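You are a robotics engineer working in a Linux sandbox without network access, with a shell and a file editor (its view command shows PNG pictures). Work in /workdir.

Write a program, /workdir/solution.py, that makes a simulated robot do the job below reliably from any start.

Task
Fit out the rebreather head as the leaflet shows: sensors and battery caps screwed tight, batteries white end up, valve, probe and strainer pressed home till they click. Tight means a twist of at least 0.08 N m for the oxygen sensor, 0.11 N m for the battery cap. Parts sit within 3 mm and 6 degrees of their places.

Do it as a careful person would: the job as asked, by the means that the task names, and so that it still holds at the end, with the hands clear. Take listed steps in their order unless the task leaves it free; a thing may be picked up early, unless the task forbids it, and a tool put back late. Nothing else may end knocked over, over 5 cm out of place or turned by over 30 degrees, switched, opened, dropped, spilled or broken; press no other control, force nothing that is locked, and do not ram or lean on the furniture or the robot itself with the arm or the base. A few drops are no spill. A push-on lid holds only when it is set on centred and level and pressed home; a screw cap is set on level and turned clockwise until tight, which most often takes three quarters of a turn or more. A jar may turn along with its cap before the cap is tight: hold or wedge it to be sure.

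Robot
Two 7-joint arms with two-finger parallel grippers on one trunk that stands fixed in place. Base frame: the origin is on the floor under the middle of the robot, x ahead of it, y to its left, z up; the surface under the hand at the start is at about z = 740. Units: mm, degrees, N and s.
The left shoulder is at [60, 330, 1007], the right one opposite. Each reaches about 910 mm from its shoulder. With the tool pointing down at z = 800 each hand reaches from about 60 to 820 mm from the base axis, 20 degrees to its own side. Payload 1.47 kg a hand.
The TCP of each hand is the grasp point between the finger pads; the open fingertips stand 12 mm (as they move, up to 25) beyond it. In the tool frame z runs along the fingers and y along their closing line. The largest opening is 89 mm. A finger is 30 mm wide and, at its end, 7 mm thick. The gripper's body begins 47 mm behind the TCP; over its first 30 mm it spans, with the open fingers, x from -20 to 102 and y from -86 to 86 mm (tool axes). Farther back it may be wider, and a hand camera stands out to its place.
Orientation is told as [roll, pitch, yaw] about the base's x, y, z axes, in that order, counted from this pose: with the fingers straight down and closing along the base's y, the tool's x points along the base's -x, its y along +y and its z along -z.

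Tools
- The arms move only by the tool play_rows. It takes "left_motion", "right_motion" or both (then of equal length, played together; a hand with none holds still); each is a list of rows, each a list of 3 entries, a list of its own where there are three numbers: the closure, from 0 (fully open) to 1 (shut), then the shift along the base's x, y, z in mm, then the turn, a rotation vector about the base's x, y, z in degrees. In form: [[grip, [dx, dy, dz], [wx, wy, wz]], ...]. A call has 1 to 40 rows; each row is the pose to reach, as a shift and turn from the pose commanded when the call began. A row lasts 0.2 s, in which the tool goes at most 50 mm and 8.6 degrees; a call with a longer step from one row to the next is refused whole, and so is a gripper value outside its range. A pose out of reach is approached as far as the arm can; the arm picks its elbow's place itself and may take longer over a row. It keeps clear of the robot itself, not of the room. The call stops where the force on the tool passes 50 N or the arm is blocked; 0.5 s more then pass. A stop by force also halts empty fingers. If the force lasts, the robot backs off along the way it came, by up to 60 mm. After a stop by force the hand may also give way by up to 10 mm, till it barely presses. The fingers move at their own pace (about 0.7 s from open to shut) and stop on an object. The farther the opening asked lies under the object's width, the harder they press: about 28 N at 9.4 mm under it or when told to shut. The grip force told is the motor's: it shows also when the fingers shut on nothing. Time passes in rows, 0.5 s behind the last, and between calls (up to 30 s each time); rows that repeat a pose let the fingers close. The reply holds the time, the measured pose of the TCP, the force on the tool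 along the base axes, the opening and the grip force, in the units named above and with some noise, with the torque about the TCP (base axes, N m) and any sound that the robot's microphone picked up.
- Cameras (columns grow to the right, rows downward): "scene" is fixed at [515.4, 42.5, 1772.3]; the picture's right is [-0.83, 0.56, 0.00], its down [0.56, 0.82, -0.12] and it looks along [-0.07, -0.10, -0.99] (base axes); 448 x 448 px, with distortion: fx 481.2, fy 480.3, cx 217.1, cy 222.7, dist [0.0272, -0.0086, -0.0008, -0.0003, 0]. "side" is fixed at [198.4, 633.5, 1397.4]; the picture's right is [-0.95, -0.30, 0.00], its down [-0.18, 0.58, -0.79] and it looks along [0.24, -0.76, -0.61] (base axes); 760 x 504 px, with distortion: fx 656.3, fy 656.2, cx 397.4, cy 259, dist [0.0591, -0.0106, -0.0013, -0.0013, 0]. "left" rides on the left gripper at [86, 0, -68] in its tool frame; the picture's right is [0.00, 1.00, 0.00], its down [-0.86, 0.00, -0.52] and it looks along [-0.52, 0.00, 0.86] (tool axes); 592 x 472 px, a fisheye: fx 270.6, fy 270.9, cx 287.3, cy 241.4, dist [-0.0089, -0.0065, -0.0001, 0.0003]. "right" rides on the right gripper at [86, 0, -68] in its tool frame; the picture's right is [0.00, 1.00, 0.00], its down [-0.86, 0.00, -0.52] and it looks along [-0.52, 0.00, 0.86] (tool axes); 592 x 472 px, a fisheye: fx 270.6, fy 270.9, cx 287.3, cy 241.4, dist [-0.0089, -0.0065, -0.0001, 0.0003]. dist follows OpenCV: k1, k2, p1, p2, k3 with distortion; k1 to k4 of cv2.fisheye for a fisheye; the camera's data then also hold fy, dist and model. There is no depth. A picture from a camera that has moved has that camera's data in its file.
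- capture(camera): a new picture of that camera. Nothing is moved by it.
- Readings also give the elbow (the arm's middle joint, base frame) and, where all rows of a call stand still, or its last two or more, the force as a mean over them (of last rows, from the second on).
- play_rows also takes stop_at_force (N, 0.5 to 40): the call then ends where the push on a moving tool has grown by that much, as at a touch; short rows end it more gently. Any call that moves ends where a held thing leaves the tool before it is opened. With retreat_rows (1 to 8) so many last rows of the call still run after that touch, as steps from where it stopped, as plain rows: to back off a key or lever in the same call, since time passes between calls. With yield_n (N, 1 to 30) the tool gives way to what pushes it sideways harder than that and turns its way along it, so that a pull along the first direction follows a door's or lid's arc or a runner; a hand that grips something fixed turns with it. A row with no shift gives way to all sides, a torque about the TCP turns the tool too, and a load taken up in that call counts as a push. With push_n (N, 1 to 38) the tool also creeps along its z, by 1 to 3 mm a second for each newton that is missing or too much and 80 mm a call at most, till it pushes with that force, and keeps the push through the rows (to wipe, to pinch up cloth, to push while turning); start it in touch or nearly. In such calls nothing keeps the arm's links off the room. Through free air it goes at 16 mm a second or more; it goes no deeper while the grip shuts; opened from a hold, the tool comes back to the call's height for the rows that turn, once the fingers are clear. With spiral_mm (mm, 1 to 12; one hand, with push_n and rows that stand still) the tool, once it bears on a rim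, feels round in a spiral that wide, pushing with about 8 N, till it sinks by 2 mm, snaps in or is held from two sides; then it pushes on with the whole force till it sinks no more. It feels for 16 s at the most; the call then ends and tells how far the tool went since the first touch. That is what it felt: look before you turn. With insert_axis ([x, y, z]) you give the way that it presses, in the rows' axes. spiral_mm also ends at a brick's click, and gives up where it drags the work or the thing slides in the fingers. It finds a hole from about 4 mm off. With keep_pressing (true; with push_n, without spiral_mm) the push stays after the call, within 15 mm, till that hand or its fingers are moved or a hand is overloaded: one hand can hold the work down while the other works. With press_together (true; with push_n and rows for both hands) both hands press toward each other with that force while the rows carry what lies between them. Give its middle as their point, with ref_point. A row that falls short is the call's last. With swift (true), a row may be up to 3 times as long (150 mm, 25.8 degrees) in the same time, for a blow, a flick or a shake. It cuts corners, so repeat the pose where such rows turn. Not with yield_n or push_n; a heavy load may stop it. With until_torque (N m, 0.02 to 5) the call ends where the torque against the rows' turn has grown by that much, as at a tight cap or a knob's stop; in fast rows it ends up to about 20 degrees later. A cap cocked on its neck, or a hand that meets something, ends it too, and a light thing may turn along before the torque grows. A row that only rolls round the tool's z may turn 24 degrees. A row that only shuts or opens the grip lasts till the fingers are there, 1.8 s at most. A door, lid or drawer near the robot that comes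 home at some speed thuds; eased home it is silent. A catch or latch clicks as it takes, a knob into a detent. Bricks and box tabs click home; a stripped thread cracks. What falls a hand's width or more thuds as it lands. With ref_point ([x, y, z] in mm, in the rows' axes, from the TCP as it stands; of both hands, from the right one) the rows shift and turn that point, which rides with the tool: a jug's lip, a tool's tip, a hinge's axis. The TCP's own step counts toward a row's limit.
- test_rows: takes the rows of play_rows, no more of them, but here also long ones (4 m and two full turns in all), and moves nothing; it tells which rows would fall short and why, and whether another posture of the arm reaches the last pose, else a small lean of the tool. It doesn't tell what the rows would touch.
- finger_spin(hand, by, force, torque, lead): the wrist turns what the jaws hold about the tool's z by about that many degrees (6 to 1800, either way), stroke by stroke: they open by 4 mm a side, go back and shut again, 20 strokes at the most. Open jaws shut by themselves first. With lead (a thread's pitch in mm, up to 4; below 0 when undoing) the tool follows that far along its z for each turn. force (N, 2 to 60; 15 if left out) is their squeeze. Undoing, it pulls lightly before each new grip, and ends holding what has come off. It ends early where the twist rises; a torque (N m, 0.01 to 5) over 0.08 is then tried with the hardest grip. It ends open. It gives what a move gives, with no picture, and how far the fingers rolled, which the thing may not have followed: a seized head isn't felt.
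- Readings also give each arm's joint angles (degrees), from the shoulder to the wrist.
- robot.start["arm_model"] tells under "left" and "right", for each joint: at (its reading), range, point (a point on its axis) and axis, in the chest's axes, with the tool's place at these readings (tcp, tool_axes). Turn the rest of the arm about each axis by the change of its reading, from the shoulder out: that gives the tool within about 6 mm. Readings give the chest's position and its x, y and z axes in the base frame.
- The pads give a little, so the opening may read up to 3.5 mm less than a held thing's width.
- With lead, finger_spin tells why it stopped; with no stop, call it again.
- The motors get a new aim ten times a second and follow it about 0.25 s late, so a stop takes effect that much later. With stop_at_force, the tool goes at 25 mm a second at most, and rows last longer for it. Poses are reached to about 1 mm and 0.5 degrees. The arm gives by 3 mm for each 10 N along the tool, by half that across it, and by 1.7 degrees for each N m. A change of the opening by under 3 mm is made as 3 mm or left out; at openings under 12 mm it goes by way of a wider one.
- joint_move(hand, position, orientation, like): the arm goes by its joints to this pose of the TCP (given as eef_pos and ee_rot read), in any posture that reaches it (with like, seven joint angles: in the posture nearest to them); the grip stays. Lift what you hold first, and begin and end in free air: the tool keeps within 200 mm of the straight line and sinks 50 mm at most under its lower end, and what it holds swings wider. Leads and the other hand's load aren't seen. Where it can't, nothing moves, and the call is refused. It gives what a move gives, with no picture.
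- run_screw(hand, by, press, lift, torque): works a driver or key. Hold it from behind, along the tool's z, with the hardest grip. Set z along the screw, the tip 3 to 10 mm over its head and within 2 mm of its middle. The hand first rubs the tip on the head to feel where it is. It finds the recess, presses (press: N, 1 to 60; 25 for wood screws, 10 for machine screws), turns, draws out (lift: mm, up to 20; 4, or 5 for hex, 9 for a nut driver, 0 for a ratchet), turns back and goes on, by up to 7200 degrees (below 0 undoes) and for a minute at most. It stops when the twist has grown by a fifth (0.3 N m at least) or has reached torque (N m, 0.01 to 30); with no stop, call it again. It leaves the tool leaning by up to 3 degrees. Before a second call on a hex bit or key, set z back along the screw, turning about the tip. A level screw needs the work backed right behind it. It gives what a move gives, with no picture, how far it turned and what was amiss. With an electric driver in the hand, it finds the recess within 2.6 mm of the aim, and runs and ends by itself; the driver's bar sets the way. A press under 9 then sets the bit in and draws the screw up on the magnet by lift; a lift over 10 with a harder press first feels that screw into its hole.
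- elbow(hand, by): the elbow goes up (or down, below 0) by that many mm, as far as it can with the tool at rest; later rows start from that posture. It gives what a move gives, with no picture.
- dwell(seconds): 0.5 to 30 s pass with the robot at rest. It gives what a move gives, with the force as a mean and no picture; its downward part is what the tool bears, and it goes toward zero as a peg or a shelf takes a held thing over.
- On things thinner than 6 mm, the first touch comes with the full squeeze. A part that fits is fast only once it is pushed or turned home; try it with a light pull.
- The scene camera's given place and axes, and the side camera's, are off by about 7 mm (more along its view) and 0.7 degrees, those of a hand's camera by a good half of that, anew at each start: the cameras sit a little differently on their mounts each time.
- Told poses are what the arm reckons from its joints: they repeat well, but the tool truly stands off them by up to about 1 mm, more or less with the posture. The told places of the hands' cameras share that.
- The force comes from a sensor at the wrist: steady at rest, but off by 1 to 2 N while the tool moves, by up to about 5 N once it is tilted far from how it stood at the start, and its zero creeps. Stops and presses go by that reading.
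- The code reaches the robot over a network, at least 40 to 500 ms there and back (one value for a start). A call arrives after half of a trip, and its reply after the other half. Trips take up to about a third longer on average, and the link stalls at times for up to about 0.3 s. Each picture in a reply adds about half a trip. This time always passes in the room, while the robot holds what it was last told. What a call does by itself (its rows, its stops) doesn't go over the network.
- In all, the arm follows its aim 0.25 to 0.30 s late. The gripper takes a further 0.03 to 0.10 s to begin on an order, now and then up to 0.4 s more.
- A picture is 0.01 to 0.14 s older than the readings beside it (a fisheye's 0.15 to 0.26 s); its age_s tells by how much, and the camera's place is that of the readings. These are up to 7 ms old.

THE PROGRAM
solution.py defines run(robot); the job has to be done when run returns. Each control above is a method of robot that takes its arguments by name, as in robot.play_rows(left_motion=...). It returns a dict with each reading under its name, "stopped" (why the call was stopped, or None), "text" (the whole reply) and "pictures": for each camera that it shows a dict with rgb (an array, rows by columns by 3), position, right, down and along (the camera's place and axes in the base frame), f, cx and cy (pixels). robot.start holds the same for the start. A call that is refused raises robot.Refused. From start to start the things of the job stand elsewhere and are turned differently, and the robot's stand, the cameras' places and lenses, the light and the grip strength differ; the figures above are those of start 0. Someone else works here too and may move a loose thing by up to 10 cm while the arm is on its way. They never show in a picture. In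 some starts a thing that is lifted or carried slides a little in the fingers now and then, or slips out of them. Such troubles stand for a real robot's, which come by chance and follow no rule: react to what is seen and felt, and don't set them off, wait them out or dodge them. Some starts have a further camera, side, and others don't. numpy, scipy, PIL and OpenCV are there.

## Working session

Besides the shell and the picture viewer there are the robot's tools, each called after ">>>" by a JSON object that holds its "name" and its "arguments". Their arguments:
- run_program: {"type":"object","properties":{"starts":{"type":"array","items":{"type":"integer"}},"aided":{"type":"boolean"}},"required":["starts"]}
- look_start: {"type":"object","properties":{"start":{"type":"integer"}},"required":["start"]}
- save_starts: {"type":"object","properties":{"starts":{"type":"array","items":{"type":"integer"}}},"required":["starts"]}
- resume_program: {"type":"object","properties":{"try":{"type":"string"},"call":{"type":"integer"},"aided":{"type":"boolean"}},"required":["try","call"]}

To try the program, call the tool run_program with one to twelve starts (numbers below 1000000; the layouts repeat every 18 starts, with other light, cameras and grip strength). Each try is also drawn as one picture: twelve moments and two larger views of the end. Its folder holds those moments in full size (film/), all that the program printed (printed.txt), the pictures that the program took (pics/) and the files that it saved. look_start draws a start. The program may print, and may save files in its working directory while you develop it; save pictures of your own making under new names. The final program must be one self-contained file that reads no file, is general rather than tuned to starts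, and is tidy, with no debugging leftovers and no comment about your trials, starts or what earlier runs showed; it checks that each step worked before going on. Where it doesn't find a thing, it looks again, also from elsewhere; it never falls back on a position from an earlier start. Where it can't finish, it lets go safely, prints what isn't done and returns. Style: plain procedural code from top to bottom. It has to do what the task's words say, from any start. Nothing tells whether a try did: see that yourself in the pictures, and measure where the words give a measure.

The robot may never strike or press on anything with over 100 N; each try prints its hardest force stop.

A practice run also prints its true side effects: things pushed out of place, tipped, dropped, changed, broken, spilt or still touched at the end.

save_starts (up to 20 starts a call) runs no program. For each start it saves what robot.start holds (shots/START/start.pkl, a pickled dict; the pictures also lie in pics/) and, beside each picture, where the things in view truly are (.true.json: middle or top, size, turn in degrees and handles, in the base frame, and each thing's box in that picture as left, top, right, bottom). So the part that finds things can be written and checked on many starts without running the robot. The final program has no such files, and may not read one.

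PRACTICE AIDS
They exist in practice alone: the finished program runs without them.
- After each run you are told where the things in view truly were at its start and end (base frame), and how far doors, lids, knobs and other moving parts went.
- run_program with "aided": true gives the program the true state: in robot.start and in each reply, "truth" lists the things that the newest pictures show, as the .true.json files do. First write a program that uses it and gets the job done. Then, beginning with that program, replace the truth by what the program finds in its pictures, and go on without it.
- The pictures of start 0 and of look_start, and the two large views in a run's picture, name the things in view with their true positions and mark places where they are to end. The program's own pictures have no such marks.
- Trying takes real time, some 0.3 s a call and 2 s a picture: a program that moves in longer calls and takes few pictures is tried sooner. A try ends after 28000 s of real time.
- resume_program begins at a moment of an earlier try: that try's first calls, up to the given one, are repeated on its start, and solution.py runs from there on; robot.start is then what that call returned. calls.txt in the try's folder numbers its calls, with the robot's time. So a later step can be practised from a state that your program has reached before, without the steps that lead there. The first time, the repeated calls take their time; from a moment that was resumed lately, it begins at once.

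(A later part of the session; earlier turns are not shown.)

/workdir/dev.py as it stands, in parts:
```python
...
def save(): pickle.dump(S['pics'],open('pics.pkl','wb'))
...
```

```bash
cd /workdir && cat src/h_plan.py src/i_looking.py
```

```text
# Choosing holds and poses. A hold is a part's pose in the tool frame, with its width and a cost.


def axial_hold(kind, pitch, level, over, cost):
    """The part lies between the pads, its top pitched from the palm toward the camera.

    The point of its axis that is at a level over its foot lies so far behind the fingertips.
    """
    axes, span = turn(-pitch * LEFT) @ TOOL_DOWN, GRIPS[kind][2]
    position = (fingertip(span) - over) * UP - level * axes[:, 2]
    return dict(kind=kind, position=position, axes=axes, width=span, cost=cost)


def top_holds(kind, pitches=(0, 10, -10, 20, -20, 30, -30)):
    _, top, _, depth = GRIPS[kind]
    holds = [axial_hold(kind, pitch, top - depth, 0, abs(pitch) / 10) for pitch in pitches]
    if kind == "bar":
        holds = [dict(hold, axes=hold["axes"] @ turn(spin * UP)) for hold in holds for spin in (90, -90)]
    return holds


def side_holds(kind, levels, pitches):
    """Holds across a part in which its axis runs far enough behind the fingertips not to be squeezed out."""
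    low, top, span, _ = GRIPS[kind]
    holds, deepest = [], min(span / 2 - 2.5, 10)
    for level, pitch, over in itertools.product(levels, pitches, marks(0, deepest, 2.5)):
        between_pads = np.clip([level - 10, level + 10], low + 2, top - 2) - level
        bite = over + max(between_pads * np.cos(np.radians(pitch)))
        if bite > 4:
            cost = abs(level - (low + top) / 2) / 10 + abs(pitch - 90) / 40
            cost = cost + max(7 - bite, 0) / 2 + (deepest - over) / 20
            holds += [axial_hold(kind, sign * pitch, level, over, cost + 0.3 * (sign > 0)) for sign in (-1, 1)]
    return holds


def carrying_holds(kind):
    """Any hold that will do to take a part to another spot, also by its stub or from end to end."""
    holds = top_holds(kind)
    for pitch, over in itertools.product((-90, 90), (4, 6)) if kind in STUBS else ():
        holds.append(dict(axial_hold(kind, pitch, STUBS[kind][0], over, 5 - over / 5), width=STUBS[kind][1]))
    if kind != "bar":
        holds += side_holds(kind, np.linspace(*GRIPS[kind][:2], 5), (50, 60, 70, 80, 90, 105, 120))
    span = height(kind)
    for sign, over, aside in itertools.product((-1, 1), (3, 5, 7), (-6, 0, 6)) if kind != "bar" and span < 70 else ():
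        position, cost = np.array([aside, -sign * span / 2, fingertip(span) - over]), 4 + (abs(aside) - over) / 5
        holds.append(dict(kind=kind, position=position, axes=frame(sign * LEFT, -UP), width=span, cost=cost))
    return holds


def tool_pose(part, hold, spin=0.0):
    """Where the tool is when it has a part in a hold, for one or many spins about the part's axis."""
    axes = part["axes"] if part["kind"] == "bar" else frame(part["axes"][:, 2], UP + 0.001 * AHEAD)
    axes = axes @ turn(np.multiply.outer(spin, UP)) @ hold["axes"].T
    return part["position"] - axes @ hold["position"], axes


def backed_off(pose, distance):
    return pose[0] - distance * pose[1][..., 2], pose[1]


def taking_pose(given, taken, spin):
    """The pose, in the giver's tool frame, in which the other hand takes a part over; None if there is no room."""
    pose = tool_pose(dict(given, kind="bar", axes=frame(given["axes"][:, 2], LEFT)), taken, spin)
    giver, openings = hand_shell(given["width"]), taken["width"] + np.array([0, TAKING_GAP])
    return pose if all(clearance(giver, [pose, backed_off(pose, 25)], opening) > 1.8 for opening in openings) else None


def deepest_taking(given, taken, spin):
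    """The hold by the top that is as deep as the giver's fingers allow, and the pose for it."""
    for short in marks(0, 6, 1):
        hold = dict(taken, position=taken["position"] - short * taken["axes"][:, 2], cost=short / 2)
        pose = taking_pose(given, hold, spin)
        if pose:
            return hold, pose
    return None, None


def giving_holds(kind, taken):
    """The side holds that leave room for the other hand at the part's top."""
    low, top, _, depth = GRIPS[kind]
    levels = [level for level in top - depth - np.array([0, 9, 15, 18, 21, 24, 30]) if level > low - 7]
    holds = side_holds(kind, levels, (80, 90, 100, 112, 125, 140))
    return [hold for hold in holds if taking_pose(hold, taken, 0) or taking_pose(hold, taken, 180)]


def arm_cost(hand, positions, axes):
    """How awkward poses are for an arm; inf where it can't reach them."""
    stretch, twist, bend = arm_strain(hand, positions, axes)
    lean = angle(axes[..., 2], -UP)
    cost = np.maximum(stretch - 615, 0) / 12 + np.maximum(240 - stretch, 0) / 20 + np.maximum(abs(twist) - 110, 0) / 30
    cost = cost + abs(twist) / 400 + (lean / 30) ** 2 + np.maximum(45 - bend, 0) / 10
    resting_arm = np.linspace(world["shoulder"][other(hand)], rest_pose(other(hand))[0], 8)
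    apart = length(((positions - FLANGE * axes[..., 2])[..., None, :] - resting_arm)[..., :2]).min(axis=-1)
    failures = 0
    for failed_hand, position, failed_axes in world["failed"]:
        same = (length(positions - position) < 25) & (length(axes - failed_axes).max(axis=-1) < 0.35)
        failures = failures + same * (failed_hand == hand)
    cost = cost + np.maximum(240 - apart, 0) / 15 + 3 * failures
    beyond = (stretch > 649) | (abs(twist) > 165) | (bend < 25) | (lean > 75) | (apart < 190) | (failures > 1)
    return np.where(beyond, np.inf, cost)


def cheapest(hand, part, holds, points, gaps, rise=None):
    """The cheapest way to have a part in one of some holds, with room for the hand among points.

    The hand comes along its own axis or, with a rise, from so much higher. Returns the cost, the
    hold, the tool's pose and the gap by which the fingers are open.
    """
    best = (np.inf, None, None, None)
    if not holds:
        return best
    spins = np.zeros(1) if part["kind"] == "bar" else np.arange(0, 360, 10)
    positions, axes = (np.concatenate(column) for column in zip(*[tool_pose(part, hold, spins) for hold in holds]))
    holds = [hold for hold in holds for _ in spins]
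    starts = positions + rise * UP if rise else backed_off((positions, axes), APPROACH)[0]
    costs = np.maximum(arm_cost(hand, positions, axes), arm_cost(hand, starts, axes)) + [hold["cost"] for hold in holds]
    corners = np.array([(15, hold["width"] / 2 + 10, fingertip(hold["width"])) for hold in holds])
    tips = placed(corners[:, None] * grid((-1, 1), (-1, 1), [1]), positions, axes)
    costs[(tips[..., 2] - ground(tips)).min(axis=1) < 1] = np.inf
    for i in np.argsort(costs)[:900]:
        if costs[i] >= best[0]:
            break
        poses = [(positions[i] + share * (starts[i] - positions[i]), axes[i]) for share in (0, 0.4, 0.8)]
        shut = clearance(points, poses[:1], holds[i]["width"]) + 1
        for gap in gaps if shut > 1.5 else ():
            room = min(shut, clearance(points, poses, holds[i]["width"] + gap))
            cost = costs[i] + max(4.5 - room, 0) * 1.5 + (gaps[0] - gap) / 4
            if room > 1.5 and cost < best[0]:
                best = (cost, holds[i], poses[0], gap)
            if room > 4.5:
                break
    return best


def best_grasp(hand, part, holds):
    return cheapest(hand, part, holds, obstacles(middle(part), part), (16, 12, 8))


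def best_placing(hand, place, hold):
    rim, seat = PLACES[place][2:4]
    part = at_place(place, seat + 4)
    return cheapest(hand, part, [hold], obstacles(middle(part)), (RELEASE_GAP,), rim - seat + 4)


def plan(place):
    """The cheapest way to bring a part to a place: cost, part, first hand, its holds, and the hold handed over to."""
    kind, options = PLACES[place][0], []
    parts = [part for part in world["loose"] if part["kind"] == kind]
    for hand in HANDS:
        holds = [dict(hold, cost=best_placing(hand, place, hold)[0]) for hold in top_holds(kind)]
        holds = sorted([hold for hold in holds if hold["cost"] < np.inf], key=lambda hold: hold["cost"])
        options += [(best_grasp(hand, part, holds)[0], part, hand, holds, None) for part in parts]
        for taken in holds[:3] if kind != "bar" else ():
            given, giver = giving_holds(kind, taken), other(hand)
            for part in parts:
                options.append((best_grasp(giver, part, given)[0] + taken["cost"] + 3, part, giver, given, taken))
    return min(options, key=lambda option: option[0], default=(np.inf,))


def meeting(giver, taken):
    """Poses of the giver and the taker in which they lean toward each other over the board, and the taker's spin."""
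    given, options = world["held"][giver], []
    top = given["position"] + given["axes"][:, 2] * height(given["kind"])
    for spin in (0, 180):
        hold, pose = deepest_taking(given, taken, spin)
        stances = itertools.product(marks(-180, 180, 45), (-30, -15, 0, 15, 30), (-15, 0, 15))
        for y, yaw, lean in stances if hold else ():
            pair = frame(UP + pose[1][:, 2], UP - pose[1][:, 2])
            axes = turn(yaw * UP) @ turn(lean * AHEAD) @ frame(-UP, -SIDE[giver] * LEFT) @ pair.T
            origin = standing([-30, y, flight_level() + 55 - TABLE_Z], world["board"]) - axes @ top
            giving, taking = (origin, axes), (origin + axes @ pose[0], axes @ pose[1])
            cost = arm_cost(giver, *giving) + arm_cost(other(giver), *taking) + hold["cost"]
            options.append((cost + abs(yaw) / 60 + 0.5 * (abs(y) < 130), giving, taking, spin))
    cost, *way = min(options, key=lambda option: option[0], default=(np.inf,))
    if cost == np.inf:
        raise Setback("the hands cannot meet")
    return way


def parking(hand):
    """A pose from which a hand sets its load down on a free spot of the board that both hands reach."""
    hold = world["held"][hand]
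    kind, by_top = hold["kind"], hold["axes"][2, 2] < -0.8
    spots = standing(grid(marks(-110, 50, 20), marks(-250, 250, 20), [BOARD_HEIGHT]), world["board"])
    things = obstacles(world["board"][:3], radius=400)
    things = np.vstack([things[things[:, 2] > TABLE_Z + BOARD_HEIGHT + 2][::5], tool(hand)[0]])[:, :2]
    room = np.array([length(things - spot[:2]).min() for spot in spots])
    farthest = np.max([length((spots - shoulder)[:, :2]) for shoulder in world["shoulder"].values()], axis=0)
    costs = np.maximum(60 - room, 0) / 5 + np.maximum(farthest - 580, 0) / 15 + farthest / 300
    position, axes = outward_pose(hand, spots[np.argmin(costs)])
    reach = max(shell(hold)[:, 2].max(), fingertip(hold["width"]))
    options = [(99, (position + (reach + 5) * UP, axes))]
    for i in np.argsort(costs)[:10]:
        points = obstacles(spots[i])
        for degrees in (0,) if by_top else (0, 45, -45, 90, -90, 180):
            axes = turn(world["head"][3] * UP) if by_top else frame(heading(degrees), UP)
            part = dict(kind=kind, position=spots[i] - axes[:, 2] * height(kind) / 2, axes=axes)
            part["position"][2] += spots[i, 2] + 5 - shell(part)[:, 2].min()
            if distance_to(solids([part], head=False), points[points[:, 2] > spots[i, 2] + 2]).min() > 4:
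                cost, _, pose, _ = cheapest(hand, part, [dict(hold, cost=0)], points, (RELEASE_GAP,), 30)
                options.append((cost + costs[i] + abs(degrees) / 180, pose))
    return min(options, key=lambda option: option[0])[1]
# Looking about


def eye_pose(hand, eye):
    """A pose in which a hand's camera looks down from a point."""
    axes = outward_pose(hand, eye - 85 * UP, lean=12)[1]
    return eased(hand, eye - axes @ world["mount"][hand][0], axes)


def look_from(eyes):
    """Views from pairs of points, the first for the left hand and the second for the right."""
    views = []
    for pair in eyes:
        travel({hand: eye_pose(hand, eye) for hand, eye in zip(HANDS, pair)})
        views += [look(hand) for hand in HANDS]
    return views


def about_head(spots, level):
    return [[world["head"][:3] + [x, y * SIDE[hand], level] for hand in HANDS] for x, y in spots]


def locate_head():
    """Finds the head from above the middle of the table, and if need be from elsewhere."""
    hand = HANDS[0]
    for x, y in ((660, 180), (720, 160), (570, 180)):
        views = look_from([[np.array([x, y * SIDE[h], 1080.0]) for h in HANDS]])
        find_disc(views)
        make_way(hand)
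        travel({hand: eye_pose(hand, world["head"][:3] + [20, 20, 260])})
        if find_sockets(look(hand)) > 0.58:
            return views
    raise Setback("the head is not to be seen")


def calibrate_hand(hand):
    """Looks at the head from four sides and fits the camera's mounting."""
    make_way(hand)
    set_opening(hand, 50, wait=False)
    for level, first in ((180, -135), (200, -150), (170, -120)):
        centre, views = world["head"][:3] + level * UP, []
        for twist in first + np.arange(0, 360, 90):
            travel({hand: eased(hand, centre, turn(twist * UP) @ frame(-UP, radial(hand, centre)))})
            views.append(look(hand))
        if calibrate(hand, views) > 0.4:
            set_opening(hand, FULL_OPENING, wait=False)
            return views
    raise Setback(f"the {hand} camera could not be calibrated on the head")


def get_bearings():
    """Finds the head, calibrates both cameras, and finds the board, the leaflet and the parts."""
    world["calibration"] = {hand: np.zeros(6) for hand in HANDS}
    views = locate_head()
    world["board"] = world["head"] - np.append(HEAD_ON_BOARD, 0)
    for hand in HANDS:
        views += calibrate_hand(hand)
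    travel({HANDS[-1]: rest_pose(HANDS[-1])})
    views = [posed(view) for view in views] + look_from(about_head(SURVEY, 320))
    for _ in range(2):
        for hand in HANDS:
            set_gain(hand, [view for view in views if view["hand"] == hand])
        for view in views:
            view["maps"].clear()
        find_board(views[-6:])
    find_leaflet(views[-6:])
    find_loose_parts(views)


def survey(place):
    """Looks the table over anew: where the head is, whether a place is filled, and where the parts lie."""
    for hand in HANDS:
        set_opening(hand, FULL_OPENING, wait=False)
        travel({hand: rest_pose(hand)})
    views = look_from(about_head(SURVEY, 320))
    world["fitted"].pop(place, None)
    try:
        track_head(views[0])
    except Setback:
        locate_head()
        track_head(look(HANDS[0]))
        views = look_from(about_head(SURVEY, 320))
    if seen_in_place(place, views):
        world["fitted"][place] = PLACES[place][3]
    world["loose"] = []
    find_loose_parts(views)
    for spots, level, breadth in FURTHER_SURVEYS:
        if place not in world["fitted"] and not any(part["kind"] == PLACES[place][0] for part in world["loose"]):
            views += look_from(about_head(spots, level))
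            find_loose_parts(views, breadth)


def seen_in_place(place, views):
    """Whether views show a part in its socket: its outline and colours are there, and not up on the rim."""
    others = solids([at_place(*item) for item in world["fitted"].items() if item[0] != place])
    leeway = (0.5, 0.5, 0.2, 0.5, 0.5, 0.5)
    on_rim, *inside = (fit(at_place(place, level), views, others, (3, 2, 2), leeway) for level in PLACES[place][2:])
    part = max(inside, key=lambda part: part["edges"])
    points, normals, areas, colours = skin(part["kind"], 4.0)
    areas = areas * (points[:, 2] > 0.6 * height(part["kind"])) * (colours != "dark")
    points, normals = placed(points + 0.6 * normals, part["position"], part["axes"]), normals @ part["axes"].T
    bodies = others + solids([part], head=False)
    matched, shown = 0, 1
    for view in views:
        weights = np.maximum(dot(normals, unit(view["eye"] - points))[:, 0], 0) * areas * visible(view, points, bodies)
        matched, shown = matched + weights @ colour_match(view, colours, project(view, points)), shown + weights.sum()
    lead = part["edges"] - on_rim["edges"]
    return lead > 0 and lead + part["edges"] + 0.5 * matched / shown > 0.8


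def openness(part, views, sign):
    """How open the top (1) or the foot (-1) of a cap or of the strainer looks; 0 if it is not seen.

    At a cap's open end the rim stands out from the bore; the strainer's lacks the ring of holes.
    """
    normal = sign * part["axes"][:, 2]
    centre, spokes = middle(part) + normal * height(part["kind"]) / 2, heading(spread(0, 360, 5)) @ part["axes"].T
    values = []
    for view in views:
        shown = visible(view, centre + 14 * spokes)
        if angle(view["eye"] - centre, normal) < 76 and shown.mean() > 0.5:
            rim, holes, bore = (colour_at(view, "light", project(view, centre + r * spokes)) for r in (14, 13, 10))
            if part["kind"] == "cap":
                values.append(np.median(abs(rim - bore)[shown]) - 0.27)
            else:
                values.append(0.15 - np.mean(abs(holes - (np.roll(holes, 3) + np.roll(holes, -3)) / 2)[shown]))
    return np.mean(values) if values else 0


def wrong_way_round(part, views):
    return part["kind"] in ("cap", "strainer") and openness(part, views, 1) > openness(part, views, -1)


def bodies_beside(part):
    return solids([p for p in world["loose"] if p is not part] + fitted_parts())


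def clear_views(views, part):
    points = placed(skin(part["kind"])[0], part["position"], part["axes"])
    return [view for view in views if visible(view, points, bodies_beside(part)).mean() > 0.75]


def look_around(hand, part, pose):
    """Views of a part from the way to a grasp and from other sides, until enough of them show it."""
    stance, views = backed_off(pose, APPROACH), []
    needed = 3 if part["kind"] in ("cap", "strainer") and abs(part["axes"][2, 2]) < 0.7 else 2
    for roll in (90, 0, 180, -90):
        axes = turn(-np.sign(arm_strain(hand, *pose)[1]) * roll * UP) @ frame(-UP, stance[1][:, 0])
        goal = hover(hand, *eased(hand, middle(part) + 60 * UP, axes)) if roll else stance
        if len(clear_views(views, part)) < needed and arm_cost(hand, *goal) < np.inf:
            travel({hand: goal})
            views.append(look(hand))
    return views


def inspect(hand, part, pose):
    """Looks at a part from close by and corrects its pose and those of its neighbours."""
    kind, views = part["kind"], look_around(hand, part, pose)
    for near in [p for p in world["loose"] if p is not part and length(middle(p) - middle(part)) < 90]:
        if len(clear_views(views, near)) > 1:
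            seen = refine(near, clear_views(views, near), bodies_beside(near))
            near.update(seen if merit(seen) > 1.45 else {})
    views, bodies = clear_views(views, part) or views, bodies_beside(part)
    seen = refine(part, views, bodies)
    rival = best_fit(rough_poses(views, kind, middle(part), height(kind) / 2), views, bodies)
    if rival is not None and likelihood(rival) > likelihood(seen) + 0.15:
        seen = refine(rival, views, bodies)
    if not plausible(seen):
        raise Setback(f"the {kind} is not where it was")
    part.update(end_for_end(seen) if wrong_way_round(seen, views) else seen)


def follow_side_hold(hand, views):
    """Sees from both hands whether a part has slid in a side hold, and corrects the hold if so."""
    position, axes = tool(hand)
    part = in_base(world["held"][hand], position, axes)
    steady = fit(part, views, (), (5, 3, 2, 2), (0.2, 0.3, 0.2, 0.3, 0.3, 0.3), axes)
    slid = fit(part, views, (), (14, 9, 5, 3, 2, 2), (8, 0.5, 8, 1, 15, 1), axes)
    far = length(middle(slid) - middle(part)) > 3 or angle(slid["axes"][:, 2], part["axes"][:, 2]) > 5
    if far and slid["edges"] > steady["edges"] + 0.08:
        world["held"][hand] = in_frame(slid, position, axes)


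def follow_top_hold(view):
    """Corrects the hold on an upright part: a view shows how it has slid along its axis and tipped in the pads."""
    hand, (position, axes) = view["hand"], view["tool"]
    part = in_base(world["held"][hand], position, axes)
    leeway = (0.01, 0.3, 8, 0.3, 3 if height(part["kind"]) > 40 else 0.3, 0.1)
    basis, pads = frame(-part["axes"][:, 2], axes[:, 0]), position + 17 * axes[:, 2]
    near, far = (fit(part, [view], (), reaches, leeway, basis, pads) for reaches in ((5, 3, 2, 2), (16, 9, 5, 3, 2, 2)))
    seen = far if far["edges"] > near["edges"] + 0.05 else near
    if seen["edges"] < 0.3:
        raise Setback(f"the {part['kind']} is not seen in the {hand} hand")
    world["held"][hand] = in_frame(seen, position, axes)
    if wrong_way_round(seen, [view]):
        raise Setback(f"the {part['kind']} is upside down in the {hand} hand")
```

```bash
cd /workdir && cat src/j_tasks.py
```

```text
# The job


def make_way(hand):
    """Takes the other hand out of this one's way."""
    if not arrived(other(hand), rest_pose(other(hand))):
        travel({other(hand): rest_pose(other(hand))})


def close_on(hand, hold, pose):
    """Feels its way to a pose and shuts the fingers on a part."""
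    start = tool(hand)
    stopped = move(hand, *pose, step=5, rest=1, stop_at_force=5)
    if not (stopped and length(tool(hand)[0] - pose[0]) > 2.5):
        opening = width(hand)
        set_opening(hand, 0)
        if -4.2 < width(hand) - hold["width"] < 2.5:
            world["held"][hand] = in_frame(in_base(hold, *pose), *tool(hand))
            world["held"][hand]["position"][1] = hold["position"][1]
            return
        set_opening(hand, opening)
    world["failed"].append((hand, *pose))
    move(hand, *start)
    raise Setback(f"the {hand} hand missed the {hold['kind']}")


def release(hand, gap=RELEASE_GAP):
    set_opening(hand, world["held"].pop(hand)["width"] + gap)


def pick(hand, part, holds):
    """Takes a part up, unless a close look shows that none of the holds will do."""
    make_way(hand)
    _, hold, pose, gap = best_grasp(hand, part, holds)
    set_opening(hand, hold["width"] + gap, wait=False)
    inspect(hand, part, pose)
    _, hold, pose, gap = best_grasp(hand, part, holds)
    if hold is None:
        return False
    set_opening(hand, hold["width"] + gap, wait=False)
    travel({hand: backed_off(pose, APPROACH)})
    close_on(hand, hold, pose)
    world["loose"] = [p for p in world["loose"] if p is not part]
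    lift = UP if part["axes"][2, 2] > 0.7 else -pose[1][:, 2]
    shift_by(hand, 25 * lift, step=12)
    return True


def hand_over(giver, taken):
    """Passes a part from a side hold to the other hand, which takes it by the top."""
    taker = other(giver)
    giving, taking, spin = meeting(giver, taken)
    set_opening(taker, taken["width"] + TAKING_GAP, wait=False)
    travel({giver: giving})
    travel({taker: backed_off(taking, APPROACH + 15)})
    follow_side_hold(giver, [look(hand) for hand in HANDS])
    hold, pose = deepest_taking(world["held"][giver], taken, spin)
    if hold is None:
        raise Setback(f"the {taken['kind']} lies badly in the {giver} hand")
    position, axes = tool(giver)
    taking = position + axes @ pose[0], axes @ pose[1]
    move(taker, *backed_off(taking, 30))
    close_on(taker, hold, taking)
    release(giver, TAKING_GAP)
    move(giver, *backed_off(tool(giver), 60))
    return taker


def put_down(hand):
    """Sets a held part down on a free spot."""
    make_way(hand)
    pose = parking(hand)
    travel({hand: (pose[0] + 20 * UP, pose[1])})
    move(hand, pose[0] - 13 * UP, step=4, stop_at_force=3)
    world["loose"].append(dict(in_base(world["held"][hand], *tool(hand)), parked=True))
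    release(hand)
    move(hand, *backed_off(tool(hand), APPROACH))


def free_hands():
    for hand in list(world["held"]):
        put_down(hand)


def rearrange(kind):
    """Takes a part that cannot be had as it lies, or else its neighbour, to a free spot."""
    wanted = [part for part in world["loose"] if part["kind"] == kind]
    if not wanted:
        raise Setback(f"no {kind} is to be seen")
    gaps = [min(distance_to(solids([part], head=False), middle(w)) for w in wanted) for part in world["loose"]]
    gaps = np.add(gaps, [60 * ("parked" in part) for part in world["loose"]])
    for part in [world["loose"][i] for i in np.argsort(gaps) if gaps[i] < 70]:
        holds = carrying_holds(part["kind"])
        cost, hand = min((best_grasp(hand, part, holds)[0], hand) for hand in HANDS)
        if cost < np.inf:
            return pick(hand, part, holds) and put_down(hand)
    raise Setback(f"the {kind} is out of reach")


def fetch(place):
    """Brings a part for a place into a hand that can set it in; returns that hand."""
    for _ in range(5):
        cost, *way = plan(place)
        if cost == np.inf:
            rearrange(PLACES[place][0])
            continue
        part, hand, holds, taken = way
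        if pick(hand, part, holds):
            return hand_over(hand, taken) if taken else hand
    raise Setback(f"no {PLACES[place][0]} can be taken")


def foot_level(hand):
    return in_base(world["held"][hand], *tool(hand))["position"][2] - world["head"][2]


def pose_over(hand, place, level):
    """The pose nearest to the present one that has the held part upright over its place."""
    hold, target, axes = world["held"][hand], at_place(place, level), tool(hand)[1]
    if hold["kind"] == "bar":
        return tool_pose(target, hold)
    axes = turn(swing(axes @ hold["axes"][:, 2], UP)) @ axes
    return target["position"] - axes @ hold["position"], axes


def line_up(hand, place):
    """Looks at the head and at the held part, and brings the part just over its socket."""
    for level in (PLACES[place][2] + 14, PLACES[place][2] + 5):
        view = look(hand)
        track_head(view)
        follow_top_hold(view)
        move(hand, *pose_over(hand, place, level), step=12, rest=3)


def feel_for_hole(hand, place):
    """From a touch on the rim, searches for the hole; or, if the touch came at the wrong height, corrects the hold."""
    hold, excess = world["held"][hand], foot_level(hand) - PLACES[place][2]
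    if abs(excess) < 2.7:
        zero = load(hand)
        stay(hand, 2, push_n=8, spiral_mm=3, insert_axis=[0, 0, -1])
        shift_by(hand, ARM_GIVE * (load(hand) - zero) * UP, rest=2)
    elif abs(excess) < 8:
        sight = hold["position"] - world["mount"][hand][0]
        hold["position"] = hold["position"] - excess * sight / (sight @ hold["axes"][:, 2])


def set_in(hand, place):
    """Lowers the held part into its socket and pushes it to its seat."""
    kind, _, rim, seat, _ = PLACES[place]
    make_way(hand)
    cost, _, pose, _ = best_placing(hand, place, dict(world["held"][hand], cost=0))
    if cost == np.inf:
        raise Setback(f"the {kind} cannot be set in as it is held")
    travel({hand: hover(hand, pose[0] + (rim - seat + 25) * UP, pose[1])})
    inside = rim - min(0.5 * (rim - seat), 4)
    for _ in range(4):
        line_up(hand, place)
        spot, axes = pose_over(hand, place, seat - 8)
        move(hand, spot, axes, step=2.5, stop_at_force=4)
        if foot_level(hand) > seat + 2:
            press(hand, spot, 10 if kind in PRESSES else 5, foot_level(hand) - seat)
        if foot_level(hand) > inside:
            feel_for_hole(hand, place)
        if seat - 4 < foot_level(hand) < inside:
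            if not clicked() and (kind in PRESSES or foot_level(hand) > seat + 2):
                press(hand, spot, 24 if kind in PRESSES else 8, foot_level(hand) - seat + 3)
            if foot_level(hand) < seat + (8 if kind in PRESSES else 4):
                world["fitted"][place] = seat
                return
        shift_by(hand, (rim + 20 - foot_level(hand)) * UP, step=12, rest=3)
    raise Setback(f"the {kind} did not go into its socket")


def let_go(hand):
    release(hand)
    shift_by(hand, 30 * UP, step=15, rest=3)


def upright_holds(kind):
    """Holds along a part's axis; one that leans a little reaches farther."""
    return [dict(hold, cost=10 * hold["cost"]) for hold in top_holds(kind, (0, 1, -1, 2, -2))]


def screw_tight(hand, place):
    """Takes a part that is set in along its axis and turns it until it is tight."""
    kind, _, _, seat, home = PLACES[place]
    part = at_place(place, world["fitted"][place])
    options = {h: cheapest(h, part, upright_holds(kind), obstacles(middle(part), part), (12,), 10) for h in HANDS}
    hand = min(HANDS, key=lambda h: options[h][0] - 2 * (h == hand))
    cost, hold, pose, gap = options[hand]
    if cost == np.inf:
        raise Setback(f"no hand reaches the {kind} from above")
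    make_way(hand)
    set_opening(hand, hold["width"] + gap, wait=False)
    travel({hand: eased(hand, *backed_off(pose, 30), limit=648)})
    track_head(look(hand))
    position = pose[0] + at_place(place, world["fitted"][place])["position"] - part["position"]
    if move(hand, position, pose[1], step=5, rest=1, stop_at_force=5):
        shift_by(hand, 30 * UP)
        raise Setback(f"the {kind} is not where it was set in")
    for _ in range(4):
        reply = send("finger_spin", hand=hand, by=1800, torque=TORQUES[kind], lead=THREAD_LEAD)
        world["turned"][place] += abs(reply.get("fingers rolled", 0))
        if reply["stopped"]:
            break
    set_opening(hand, hold["width"] + gap, wait=False)
    move(hand, *eased(hand, *backed_off(tool(hand), 30), limit=648), step=15, rest=3)
    if "torque asked for" not in (reply["stopped"] or ""):
        raise Setback(f"the {kind} did not come tight")
    if world["turned"][place] < 180 * (seat - home) / THREAD_LEAD:
        raise Setback(f"the {kind} jammed before it was half way down its thread")
    world["fitted"][place] = home
    return hand


def press_home(hand, place):
    """Presses a part that is set in with the tips of the shut fingers until it clicks."""
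    kind = PLACES[place][0]
    part = at_place(place, PLACES[place][4])
    pushers = [axial_hold(kind, pitch, height(kind), 0, abs(pitch) / 5) for pitch in (0, 5, -5, 10, -10)]
    beyond = fingertip(0) - fingertip(GRIPS[kind][2]) + 8
    pushers = [dict(pusher, width=0, position=pusher["position"] + beyond * UP) for pusher in pushers]
    options = {h: cheapest(h, part, pushers, obstacles(middle(part)), (0,), 15) for h in HANDS}
    hand = min(HANDS, key=lambda h: options[h][0] - 2 * (h == hand))
    cost, _, pose, _ = options[hand]
    if cost == np.inf:
        raise Setback(f"no hand reaches the {kind} from above")
    make_way(hand)
    travel({hand: (pose[0] + 15 * UP, pose[1])})
    track_head(look(hand))
    set_opening(hand, 0)
    position = pose[0] + at_place(place, PLACES[place][4])["position"] - part["position"]
    move(hand, position + 8 * UP, pose[1])
    move(hand, position - 5 * UP, step=2.5, stop_at_force=3)
    at_its_stop = press(hand, position, 34, 12) > 34 and abs(tool(hand)[0][2] - position[2] + 8) < 1.6
    move(hand, position + 12 * UP, pose[1])
    set_opening(hand, 50, wait=False)
    move(hand, position + 20 * UP, rest=3)
    if not (clicked() or at_its_stop):
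        raise Setback(f"the {kind} did not click")
    return hand


def fill(place):
    """Sets a part into its place unless it is there, makes it fast, and sees that it is right."""
    kind, hand = PLACES[place][0], None
    if place not in world["fitted"]:
        hand = fetch(place)
        set_in(hand, place)
        let_go(hand)
    if kind in TORQUES:
        hand = screw_tight(hand, place)
    if kind in PRESSES and not clicked():
        hand = press_home(hand, place)
    if hand:
        view = look(hand)
        track_head(view)
        if not seen_in_place(place, [view]):
            raise Setback(f"the {kind} is not seen in its place")


def refill(place):
    """The same after a setback, with a fresh look at the table."""
    free_hands()
    survey(place)
    fill(place)


def clear_away():
    free_hands()
    for hand in HANDS:
        travel({hand: rest_pose(hand)})


def succeeds(tries, step, *arguments):
    """Tries a step up to so many times; returns whether it got through without a setback."""
    for _ in range(tries):
        try:
            step(*arguments)
            return True
        except Setback as setback:
            print(*arguments, f"({setback})")
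    return False


def begin(robot):
    start = robot.start
    world.update(robot=robot, reading=start, sounds=[], loose=[], failed=[], fitted={}, held={})
    world.update(grip={}, commanded={}, shoulder={}, mount={}, gain={}, turned=dict.fromkeys(PLACES, 0))
    for hand in HANDS:
        picture, (position, axes) = start["pictures"][hand], tool(hand)
        camera = np.column_stack([picture[name] for name in ("right", "down", "along")])
        world["mount"][hand] = (picture["position"] - position) @ axes, axes.T @ camera
        world["shoulder"][hand] = np.add(start["chest position"], start["arm_model"][hand]["point"][0])
        world["grip"][hand] = 0.0


def run(robot):
    begin(robot)
    to_do = list(PLACES)
    has_bearings = succeeds(2, get_bearings)
    while has_bearings and to_do:
        place = to_do[0]
        world["sounds"].clear()
        if not (succeeds(1, fill, place) or succeeds(RETRIES, refill, place)):
            break
        to_do.pop(0)
        if "pop" in world["sounds"]:
            to_do[:0] = [pressed for pressed in PRESSES if pressed in world["fitted"] and pressed != place]
    succeeds(3, clear_away)
    print("Not done: " + ", ".join(to_do) if to_do else "The head is fitted out.")
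```

```bash
cd /workdir && cat src/d_motion.py; cat build.sh ed.py; sed -n 76,150p runs/023_start3005/calls.txt | tr '\n' ';'; ls runs/023_start3005/pics | grep png | head -70 | tr '\n' ' '
```

```text
# Moving the arms


def listen(reply):
    for line in reply["text"].splitlines():
        if line.startswith("heard"):
            world["sounds"] += [sound for sound in ("snap", "click", "pop") if sound in line]


def clicked():
    """Whether a part was heard to click home, and not to come out again."""
    return bool(world["sounds"]) and world["sounds"][-1] != "pop"


def send(control, **arguments):
    """Calls a control of the robot and keeps its readings."""
    try:
        world["reading"] = getattr(world["robot"], control)(**arguments)
    except world["robot"].Refused as refusal:
        raise Setback(f"{control} was refused: {refusal}")
    world["commanded"].pop(arguments.get("hand"), None)
    listen(world["reading"])
    return world["reading"]


def tool(hand):
    """Measured position and axes of a hand's TCP."""
    reading = world["reading"]
    axes = Rotation.from_euler("xyz", reading[hand + "_ee_rot"], degrees=True).as_matrix()
    return np.array(reading[hand + "_eef_pos"]), axes @ TOOL_DOWN


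def commanded(hand):
    """The pose from which a hand's next rows count."""
    return world["commanded"].get(hand) or tool(hand)


def note_arrival(hand, pose):
    """The readings scatter about the commanded pose, so they correct it only in part unless it was missed."""
    position, axes = tool(hand)
    shift, twist = position - pose[0], turn_vector(axes @ pose[1].T)
    share = 0.3 if length(shift) < 1.3 and length(twist) < 0.8 and not world["reading"]["stopped"] else 1
    world["commanded"][hand] = pose[0] + share * shift, turn(share * twist) @ pose[1]


def width(hand):
    return world["reading"][hand + "_gripper_width"]


def joints(hand):
    return np.array(world["reading"][hand + "_joint angles"])


def arm_strain(hand, position, axes):
    """How far the arm must stretch for a pose, the wrist's twist from its middle, and its bend."""
    shoulder, z = world["shoulder"][hand], axes[..., 2]
    flange = position - FLANGE * z
    side = unit(across(shoulder - flange, z))
    for _ in range(3):
        line = flange + 76 * side - shoulder
        stretch = length(line)[..., None]
        ahead = (297.7**2 - 351.2**2 + stretch**2) / (2 * stretch)
        rise = np.sqrt(np.maximum(297.7**2 - ahead**2, 0)) + 77
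        forearm = shoulder + ahead * unit(line) + rise * unit(across(UP, unit(line)))
        side = unit(across(forearm - flange, z))
    twist = np.degrees(np.arctan2(-dot(side, axes[..., 1]), -dot(side, axes[..., 0])))
    return stretch[..., 0], twist[..., 0], angle(flange + 76 * side - forearm, z)


def joint_senses(hand):
    """The signs with which the first joint reads a heading and the last one a twist."""
    model = world["robot"].start["arm_model"][hand]
    return np.sign(model["axis"][0][2]), -np.sign(np.dot(model["axis"][6], np.array(model["tool_axes"])[2]))


def radial(hand, position):
    """The level direction from a shoulder to a position."""
    return unit(across(position - world["shoulder"][hand], UP))


def eased(hand, position, axes, limit=636):
    """The pose, leant outward as far as the arm needs to reach it."""
    for _ in range(100):
        if arm_strain(hand, position, axes)[0] <= limit:
            break
        axes = turn(0.5 * np.cross(radial(hand, position), UP)) @ axes
    return position, axes


def path(hand, start, goal, step, turn_step, unwind=False):
    """Poses on a straight line; with unwind the tool rolls the way that the wrist allows."""
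    (p0, r0), (p1, r1) = start, goal
    lean = swing(r0[:, 2], r1[:, 2])
    roll = turn_vector((turn(lean) @ r0).T @ r1)[2]

    def poses(count):
        s = np.arange(count + 1)[:, None] / count
        return p0 + s * (p1 - p0), turn(s * lean) @ r0 @ turn(s * roll * UP)

    if unwind:
        twist = np.unwrap(arm_strain(hand, *poses(24))[1], period=360)
        twist += 360 * round((joint_senses(hand)[1] * joints(hand)[6] - twist[0]) / 360)
        roll += 360 * round(twist[-1] / 360)
    count = max(length(p1 - p0) / step, (length(lean) + abs(roll)) / turn_step)
    return list(zip(*poses(int(count) + 1)))[1:]


def play(tracks, **options):
    """Plays lists of poses, one for each hand named, in as few calls as will do; returns why it was stopped."""
    count = max(len(track) for track in tracks.values())
    tracks = {hand: track + track[-1:] * (count - len(track)) for hand, track in tracks.items()}
    for first in range(0, count, 40):
        motions = {}
        for hand, track in tracks.items():
            p0, r0 = commanded(hand)
            steps = [((p - p0).tolist(), turn_vector(r @ r0.T).tolist()) for p, r in track[first : first + 40]]
            motions[hand + "_motion"] = [[world["grip"][hand], shift, twist] for shift, twist in steps]
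        stopped = send("play_rows", **motions, **options)["stopped"]
        for hand, track in tracks.items():
            note_arrival(hand, track[: first + 40][-1])
        if stopped:
            break
    for hand, hold in list(world["held"].items()):
        if width(hand) < 0.2 * hold["width"] or (list(tracks) == [hand] and "left the tool" in (stopped or "")):
            raise Setback(f"the {world['held'].pop(hand)['kind']} slipped out of the {hand} hand")
    return stopped


def move(hand, position, axes=None, step=25, rest=0, **options):
    """A straight move, with some rows at rest after it; returns why it was stopped."""
    start = commanded(hand)
    track = path(hand, start, (position, start[1] if axes is None else axes), step, 8.4)
    return play({hand: track + track[-1:] * rest}, **options)


def shift_by(hand, shift, **options):
    return move(hand, commanded(hand)[0] + shift, **options)


def stay(hand, rows, **options):
    return play({hand: [commanded(hand)] * rows}, **options)


def load(hand):
    """The force with which something bears a hand up."""
    return world["reading"][hand + "_contact_force"][2]


def press(hand, spot, force, depth):
    """From a touch, presses down in steps until a click, a force or a depth; returns the force reached.

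    The arm gives way under the load, also outward, so its aim is moved to keep the TCP over a spot.
    The load is taken off again at the end.
    """
    (aim, axes), zero, lowest = commanded(hand), load(hand), tool(hand)[0][2] - depth
    step = 2.5 * UP + 0.5 * radial(hand, spot)
    for _ in range(30):
        aim = aim - step - 0.8 * across(tool(hand)[0] - spot, UP)
        if move(hand, aim, axes, rest=2):
            return 0
        world["commanded"][hand], reached = (aim, axes), load(hand) - zero
        if clicked() or reached > force or tool(hand)[0][2] < lowest:
            break
    move(hand, tool(hand)[0], axes, step=5, rest=2)
    return reached


def set_opening(hand, opening, wait=True):
    """Sets the opening in mm, at once or along with the next move."""
    world["grip"][hand] = float(np.clip(1 - opening / FULL_OPENING, 0, 1))
    if wait:
        stay(hand, 1)


def flight_level():
    tops = [middle(part)[2] + height(part["kind"]) / 2 for part in world["loose"] + fitted_parts()]
    return max(tops + [TABLE_Z + SOCKETS["left battery"][2]]) + 18


def hover(hand, position, axes):
    """A pose raised until the hand and its load clear everything, and drawn back from the leaflet."""
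    level = flight_level()
    body = np.vstack([hand_shell(round(width(hand)))] + [shell(part) for h, part in world["held"].items() if h == hand])
    for _ in range(2):
        position = position + UP * max(level - position[2] - (body @ axes[2]).min(), 0)
        axes = eased(hand, position, axes, 642)[1]
    while "leaflet" in world and clearance(leaflet_shell(), [(position, axes)], 60) < 14:
        position = position + [-6, 0, 2]
    return position, axes


def route(hand, goal):
    """Poses that lead up, across and down to a goal."""
    start = tool(hand)
    above, over = hover(hand, *start), hover(hand, *goal)
    corners = [above] * (3 if length(above[0] - start[0]) > 3 else 1)
    corners += [hover(hand, *pose) for pose in path(hand, above, over, 55, 17, unwind=True)]
    corners += [over] * (2 if length(over[0] - goal[0]) > 3 else 0) + [goal] * 4
    return [pose for a, b in zip([start] + corners, corners) for pose in path(hand, a, b, 60, 20)]


def arrived(hand, goal):
    position, axes = tool(hand)
    return length(position - goal[0]) < 4 and length(turn_vector(axes @ goal[1].T)) < 2.5


def reset_posture(hand, goal):
    """Goes to a pose over the goal by the joints, with the elbow up and the wrist unwound."""
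    move(hand, *hover(hand, *tool(hand)))
    position, axes = hover(hand, *goal)
    position, axes = eased(hand, position + 45 * UP, axes)
    move(hand, *eased(hand, tool(hand)[0] + 45 * UP, tool(hand)[1]))
    x, y, _ = radial(hand, position - FLANGE * axes[:, 2])
    first, last = joint_senses(hand)
    like = [first * np.degrees(np.arctan2(y, x)), 20, 0, 80, 0, 80, last * float(arm_strain(hand, position, axes)[1])]
    orientation = Rotation.from_matrix(axes @ TOOL_DOWN).as_euler("xyz", degrees=True).tolist()
    try:
        send("joint_move", hand=hand, position=position.tolist(), orientation=orientation, like=list(map(float, like)))
    except Setback:
        send("elbow", hand=hand, by=150)


def travel(goals):
    """Takes each hand named over everything to its goal, where it comes to rest."""
    play({hand: route(hand, goal) for hand, goal in goals.items()}, swift=True)
    for hand, goal in goals.items():
        if not arrived(hand, goal) or abs(joints(hand)[2]) > 80:
            reset_posture(hand, goal)
            play({hand: route(hand, goal)}, swift=True)
        if not arrived(hand, goal):
            world["failed"].append((hand, *goal))
            raise Setback(f"the {hand} hand did not get where it was sent")


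def outward_pose(hand, position, lean=0.0):
    """A pose with the camera on the far side and the fingers leant outward."""
    ahead = radial(hand, position)
    return eased(hand, position, turn(lean * np.cross(ahead, UP)) @ frame(-UP, ahead))


def rest_pose(hand):
    return outward_pose(hand, world["shoulder"][hand] + [310, 170 * SIDE[hand], -10])
#!/bin/bash
# build.sh [dev]: concatenates src/*.py into solution.py; with dev, appends the logging wrapper
cd /workdir
python3 - "$@" <<'P'
import glob,sys
parts=[open(f).read().strip('\n') for f in sorted(glob.glob('src/*.py'))]
s=parts[0]+'\n\n\n'+'\n\n\n'.join(parts[1:])+'\n'
for extra in sys.argv[1:]: s+='\n\n'+open(extra).read()
open('solution.py','w').write(s)
P
python3 -c "compile(open('/workdir/solution.py').read(),'s','exec')" && wc -l solution.py
def sub(f,a,b,new):
    s=open(f).read(); i=s.index(a); j=s.index(b,i) if b else len(s)
    open(f,'w').write(s[:i]+new+s[j:])
def rep(f,a,b):
    s=open(f).read(); assert s.count(a)==1,(f,a,s.count(a)); open(f,'w').write(s.replace(a,b))
A,B,C,D,E,F,G,H,I,J=['src/'+n+'.py' for n in 'a_base b_data c_shapes d_motion e_camera f_scene g_parts h_plan i_looking j_tasks'.split()]
76 283.1 s play_rows;77 288.1 s play_rows;78 292.4 s play_rows;79 292.8 s capture;80 293.4 s capture;81 295.1 s play_rows;82 297.4 s play_rows;83 298.9 s play_rows;84 300.2 s play_rows;85 301.8 s play_rows;86 305.3 s play_rows;87 308.2 s play_rows;88 308.6 s capture;89 311.4 s play_rows;90 311.8 s capture;91 313.8 s play_rows;92 316.0 s play_rows;93 317.3 s play_rows;94 319.4 s play_rows;95 322.3 s play_rows;96 322.7 s capture;97 325.3 s play_rows;98 388.0 s finger_spin;99 408.8 s finger_spin;100 410.7 s play_rows;101 411.1 s capture;102 417.5 s play_rows;103 421.3 s play_rows;104 421.7 s capture;105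 425.6 s play_rows;106 426.0 s capture;107 431.2 s play_rows;108 433.7 s play_rows;109 437.5 s play_rows;110 437.9 s capture;111 438.4 s capture;112 441.4 s play_rows;113 441.7 s capture;114 442.2 s capture;115 445.2 s play_rows;116 445.6 s capture;117 446.1 s capture;118 459.4 s play_rows;119 459.7 s capture;120 460.3 s capture;121 463.0 s play_rows;122 463.4 s capture;123 464.0 s capture;124 467.1 s play_rows;125 467.5 s capture;126 468.1 s capture;127 471.2 s play_rows;128 471.6 s capture;129 472.2 s capture;130 476.3 s play_rows;131 476.7 s capture;132 477.3 s capture;133 480.1 s play_rows;134 480.5 s capture;135 481.0 s capture;136 483.7 s play_rows;137 484.1 s capture;138 484.7 s capture;139 490.0 s play_rows;140 492.9 s play_rows;141 496.7 s play_rows;142 497.1 s capture;143 497.6 s capture;144 500.6 s play_rows;145 500.9 s capture;146 501.5 s capture;147 504.4 s play_rows;148 504.8 s capture;149 505.3 s capture;150 519.5 s play_rows;000_left.png 000_right.png 000_scene.png 000_side.png 002_left.png 003_right.png 007_left.png 010_left.png 012_left.png 015_left.png 017_left.png 021_right.png 024_right.png 026_right.png 029_right.png 033_left.png 034_right.png 037_left.png 038_right.png 040_left.png 041_right.png 045_left.png 048_left.png 057_left.png 058_right.png 068_right.png 070_right.png 078_right.png 085_right.png 089_left.png 091_left.png 099_left.png 100_right.png 109_right.png 112_right.png 118_right.png 125_right.png 128_left.png 130_left.png 135_left.png 136_right.png 138_left.png 139_right.png 141_left.png 142_right.png 145_left.png 146_right.png 148_left.png 149_right.png 151_left.png 152_right.png 154_left.png 155_right.png 157_left.png 158_right.png 160_left.png 161_right.png 164_left.png 165_right.png 169_left.png 170_right.png 172_left.png 173_right.png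 175_left.png 176_right.png 179_left.png 180_right.png 182_left.png 183_right.png 185_left.png 
```

```bash
cd /workdir && python3 - <<'P'
from PIL import Image, ImageDraw
d='runs/023_start3005/pics/'
fs=['078_right','085_right','089_left','091_left','099_left','100_right','109_right','112_right','118_right','125_right','128_left','130_left']
W,H=444,354
im=Image.new('RGB',(W*4,H*3))
for i,f in enumerate(fs):
    a=Image.open(d+f+'.png').convert('RGB').resize((W,H),Image.LANCZOS); ImageDraw.Draw(a).text((4,4),f,fill=(255,255,0))
    im.paste(a,(i%4*W,i//4*H))
im.save('v/a.png')
fs=['05_230s','06_295s','07_409s','08_520s']
im=Image.new('RGB',(4*448,448))
for i,f in enumerate(fs):
    a=Image.open('runs/023_start3005/film/'+f+'.png').convert('RGB'); print(a.size)
    im.paste(a.resize((448,448)),(i*448,0))
im.save('v/b.png')
P
```

```text
(640, 400)
(640, 400)
(640, 400)
(640, 400)
```

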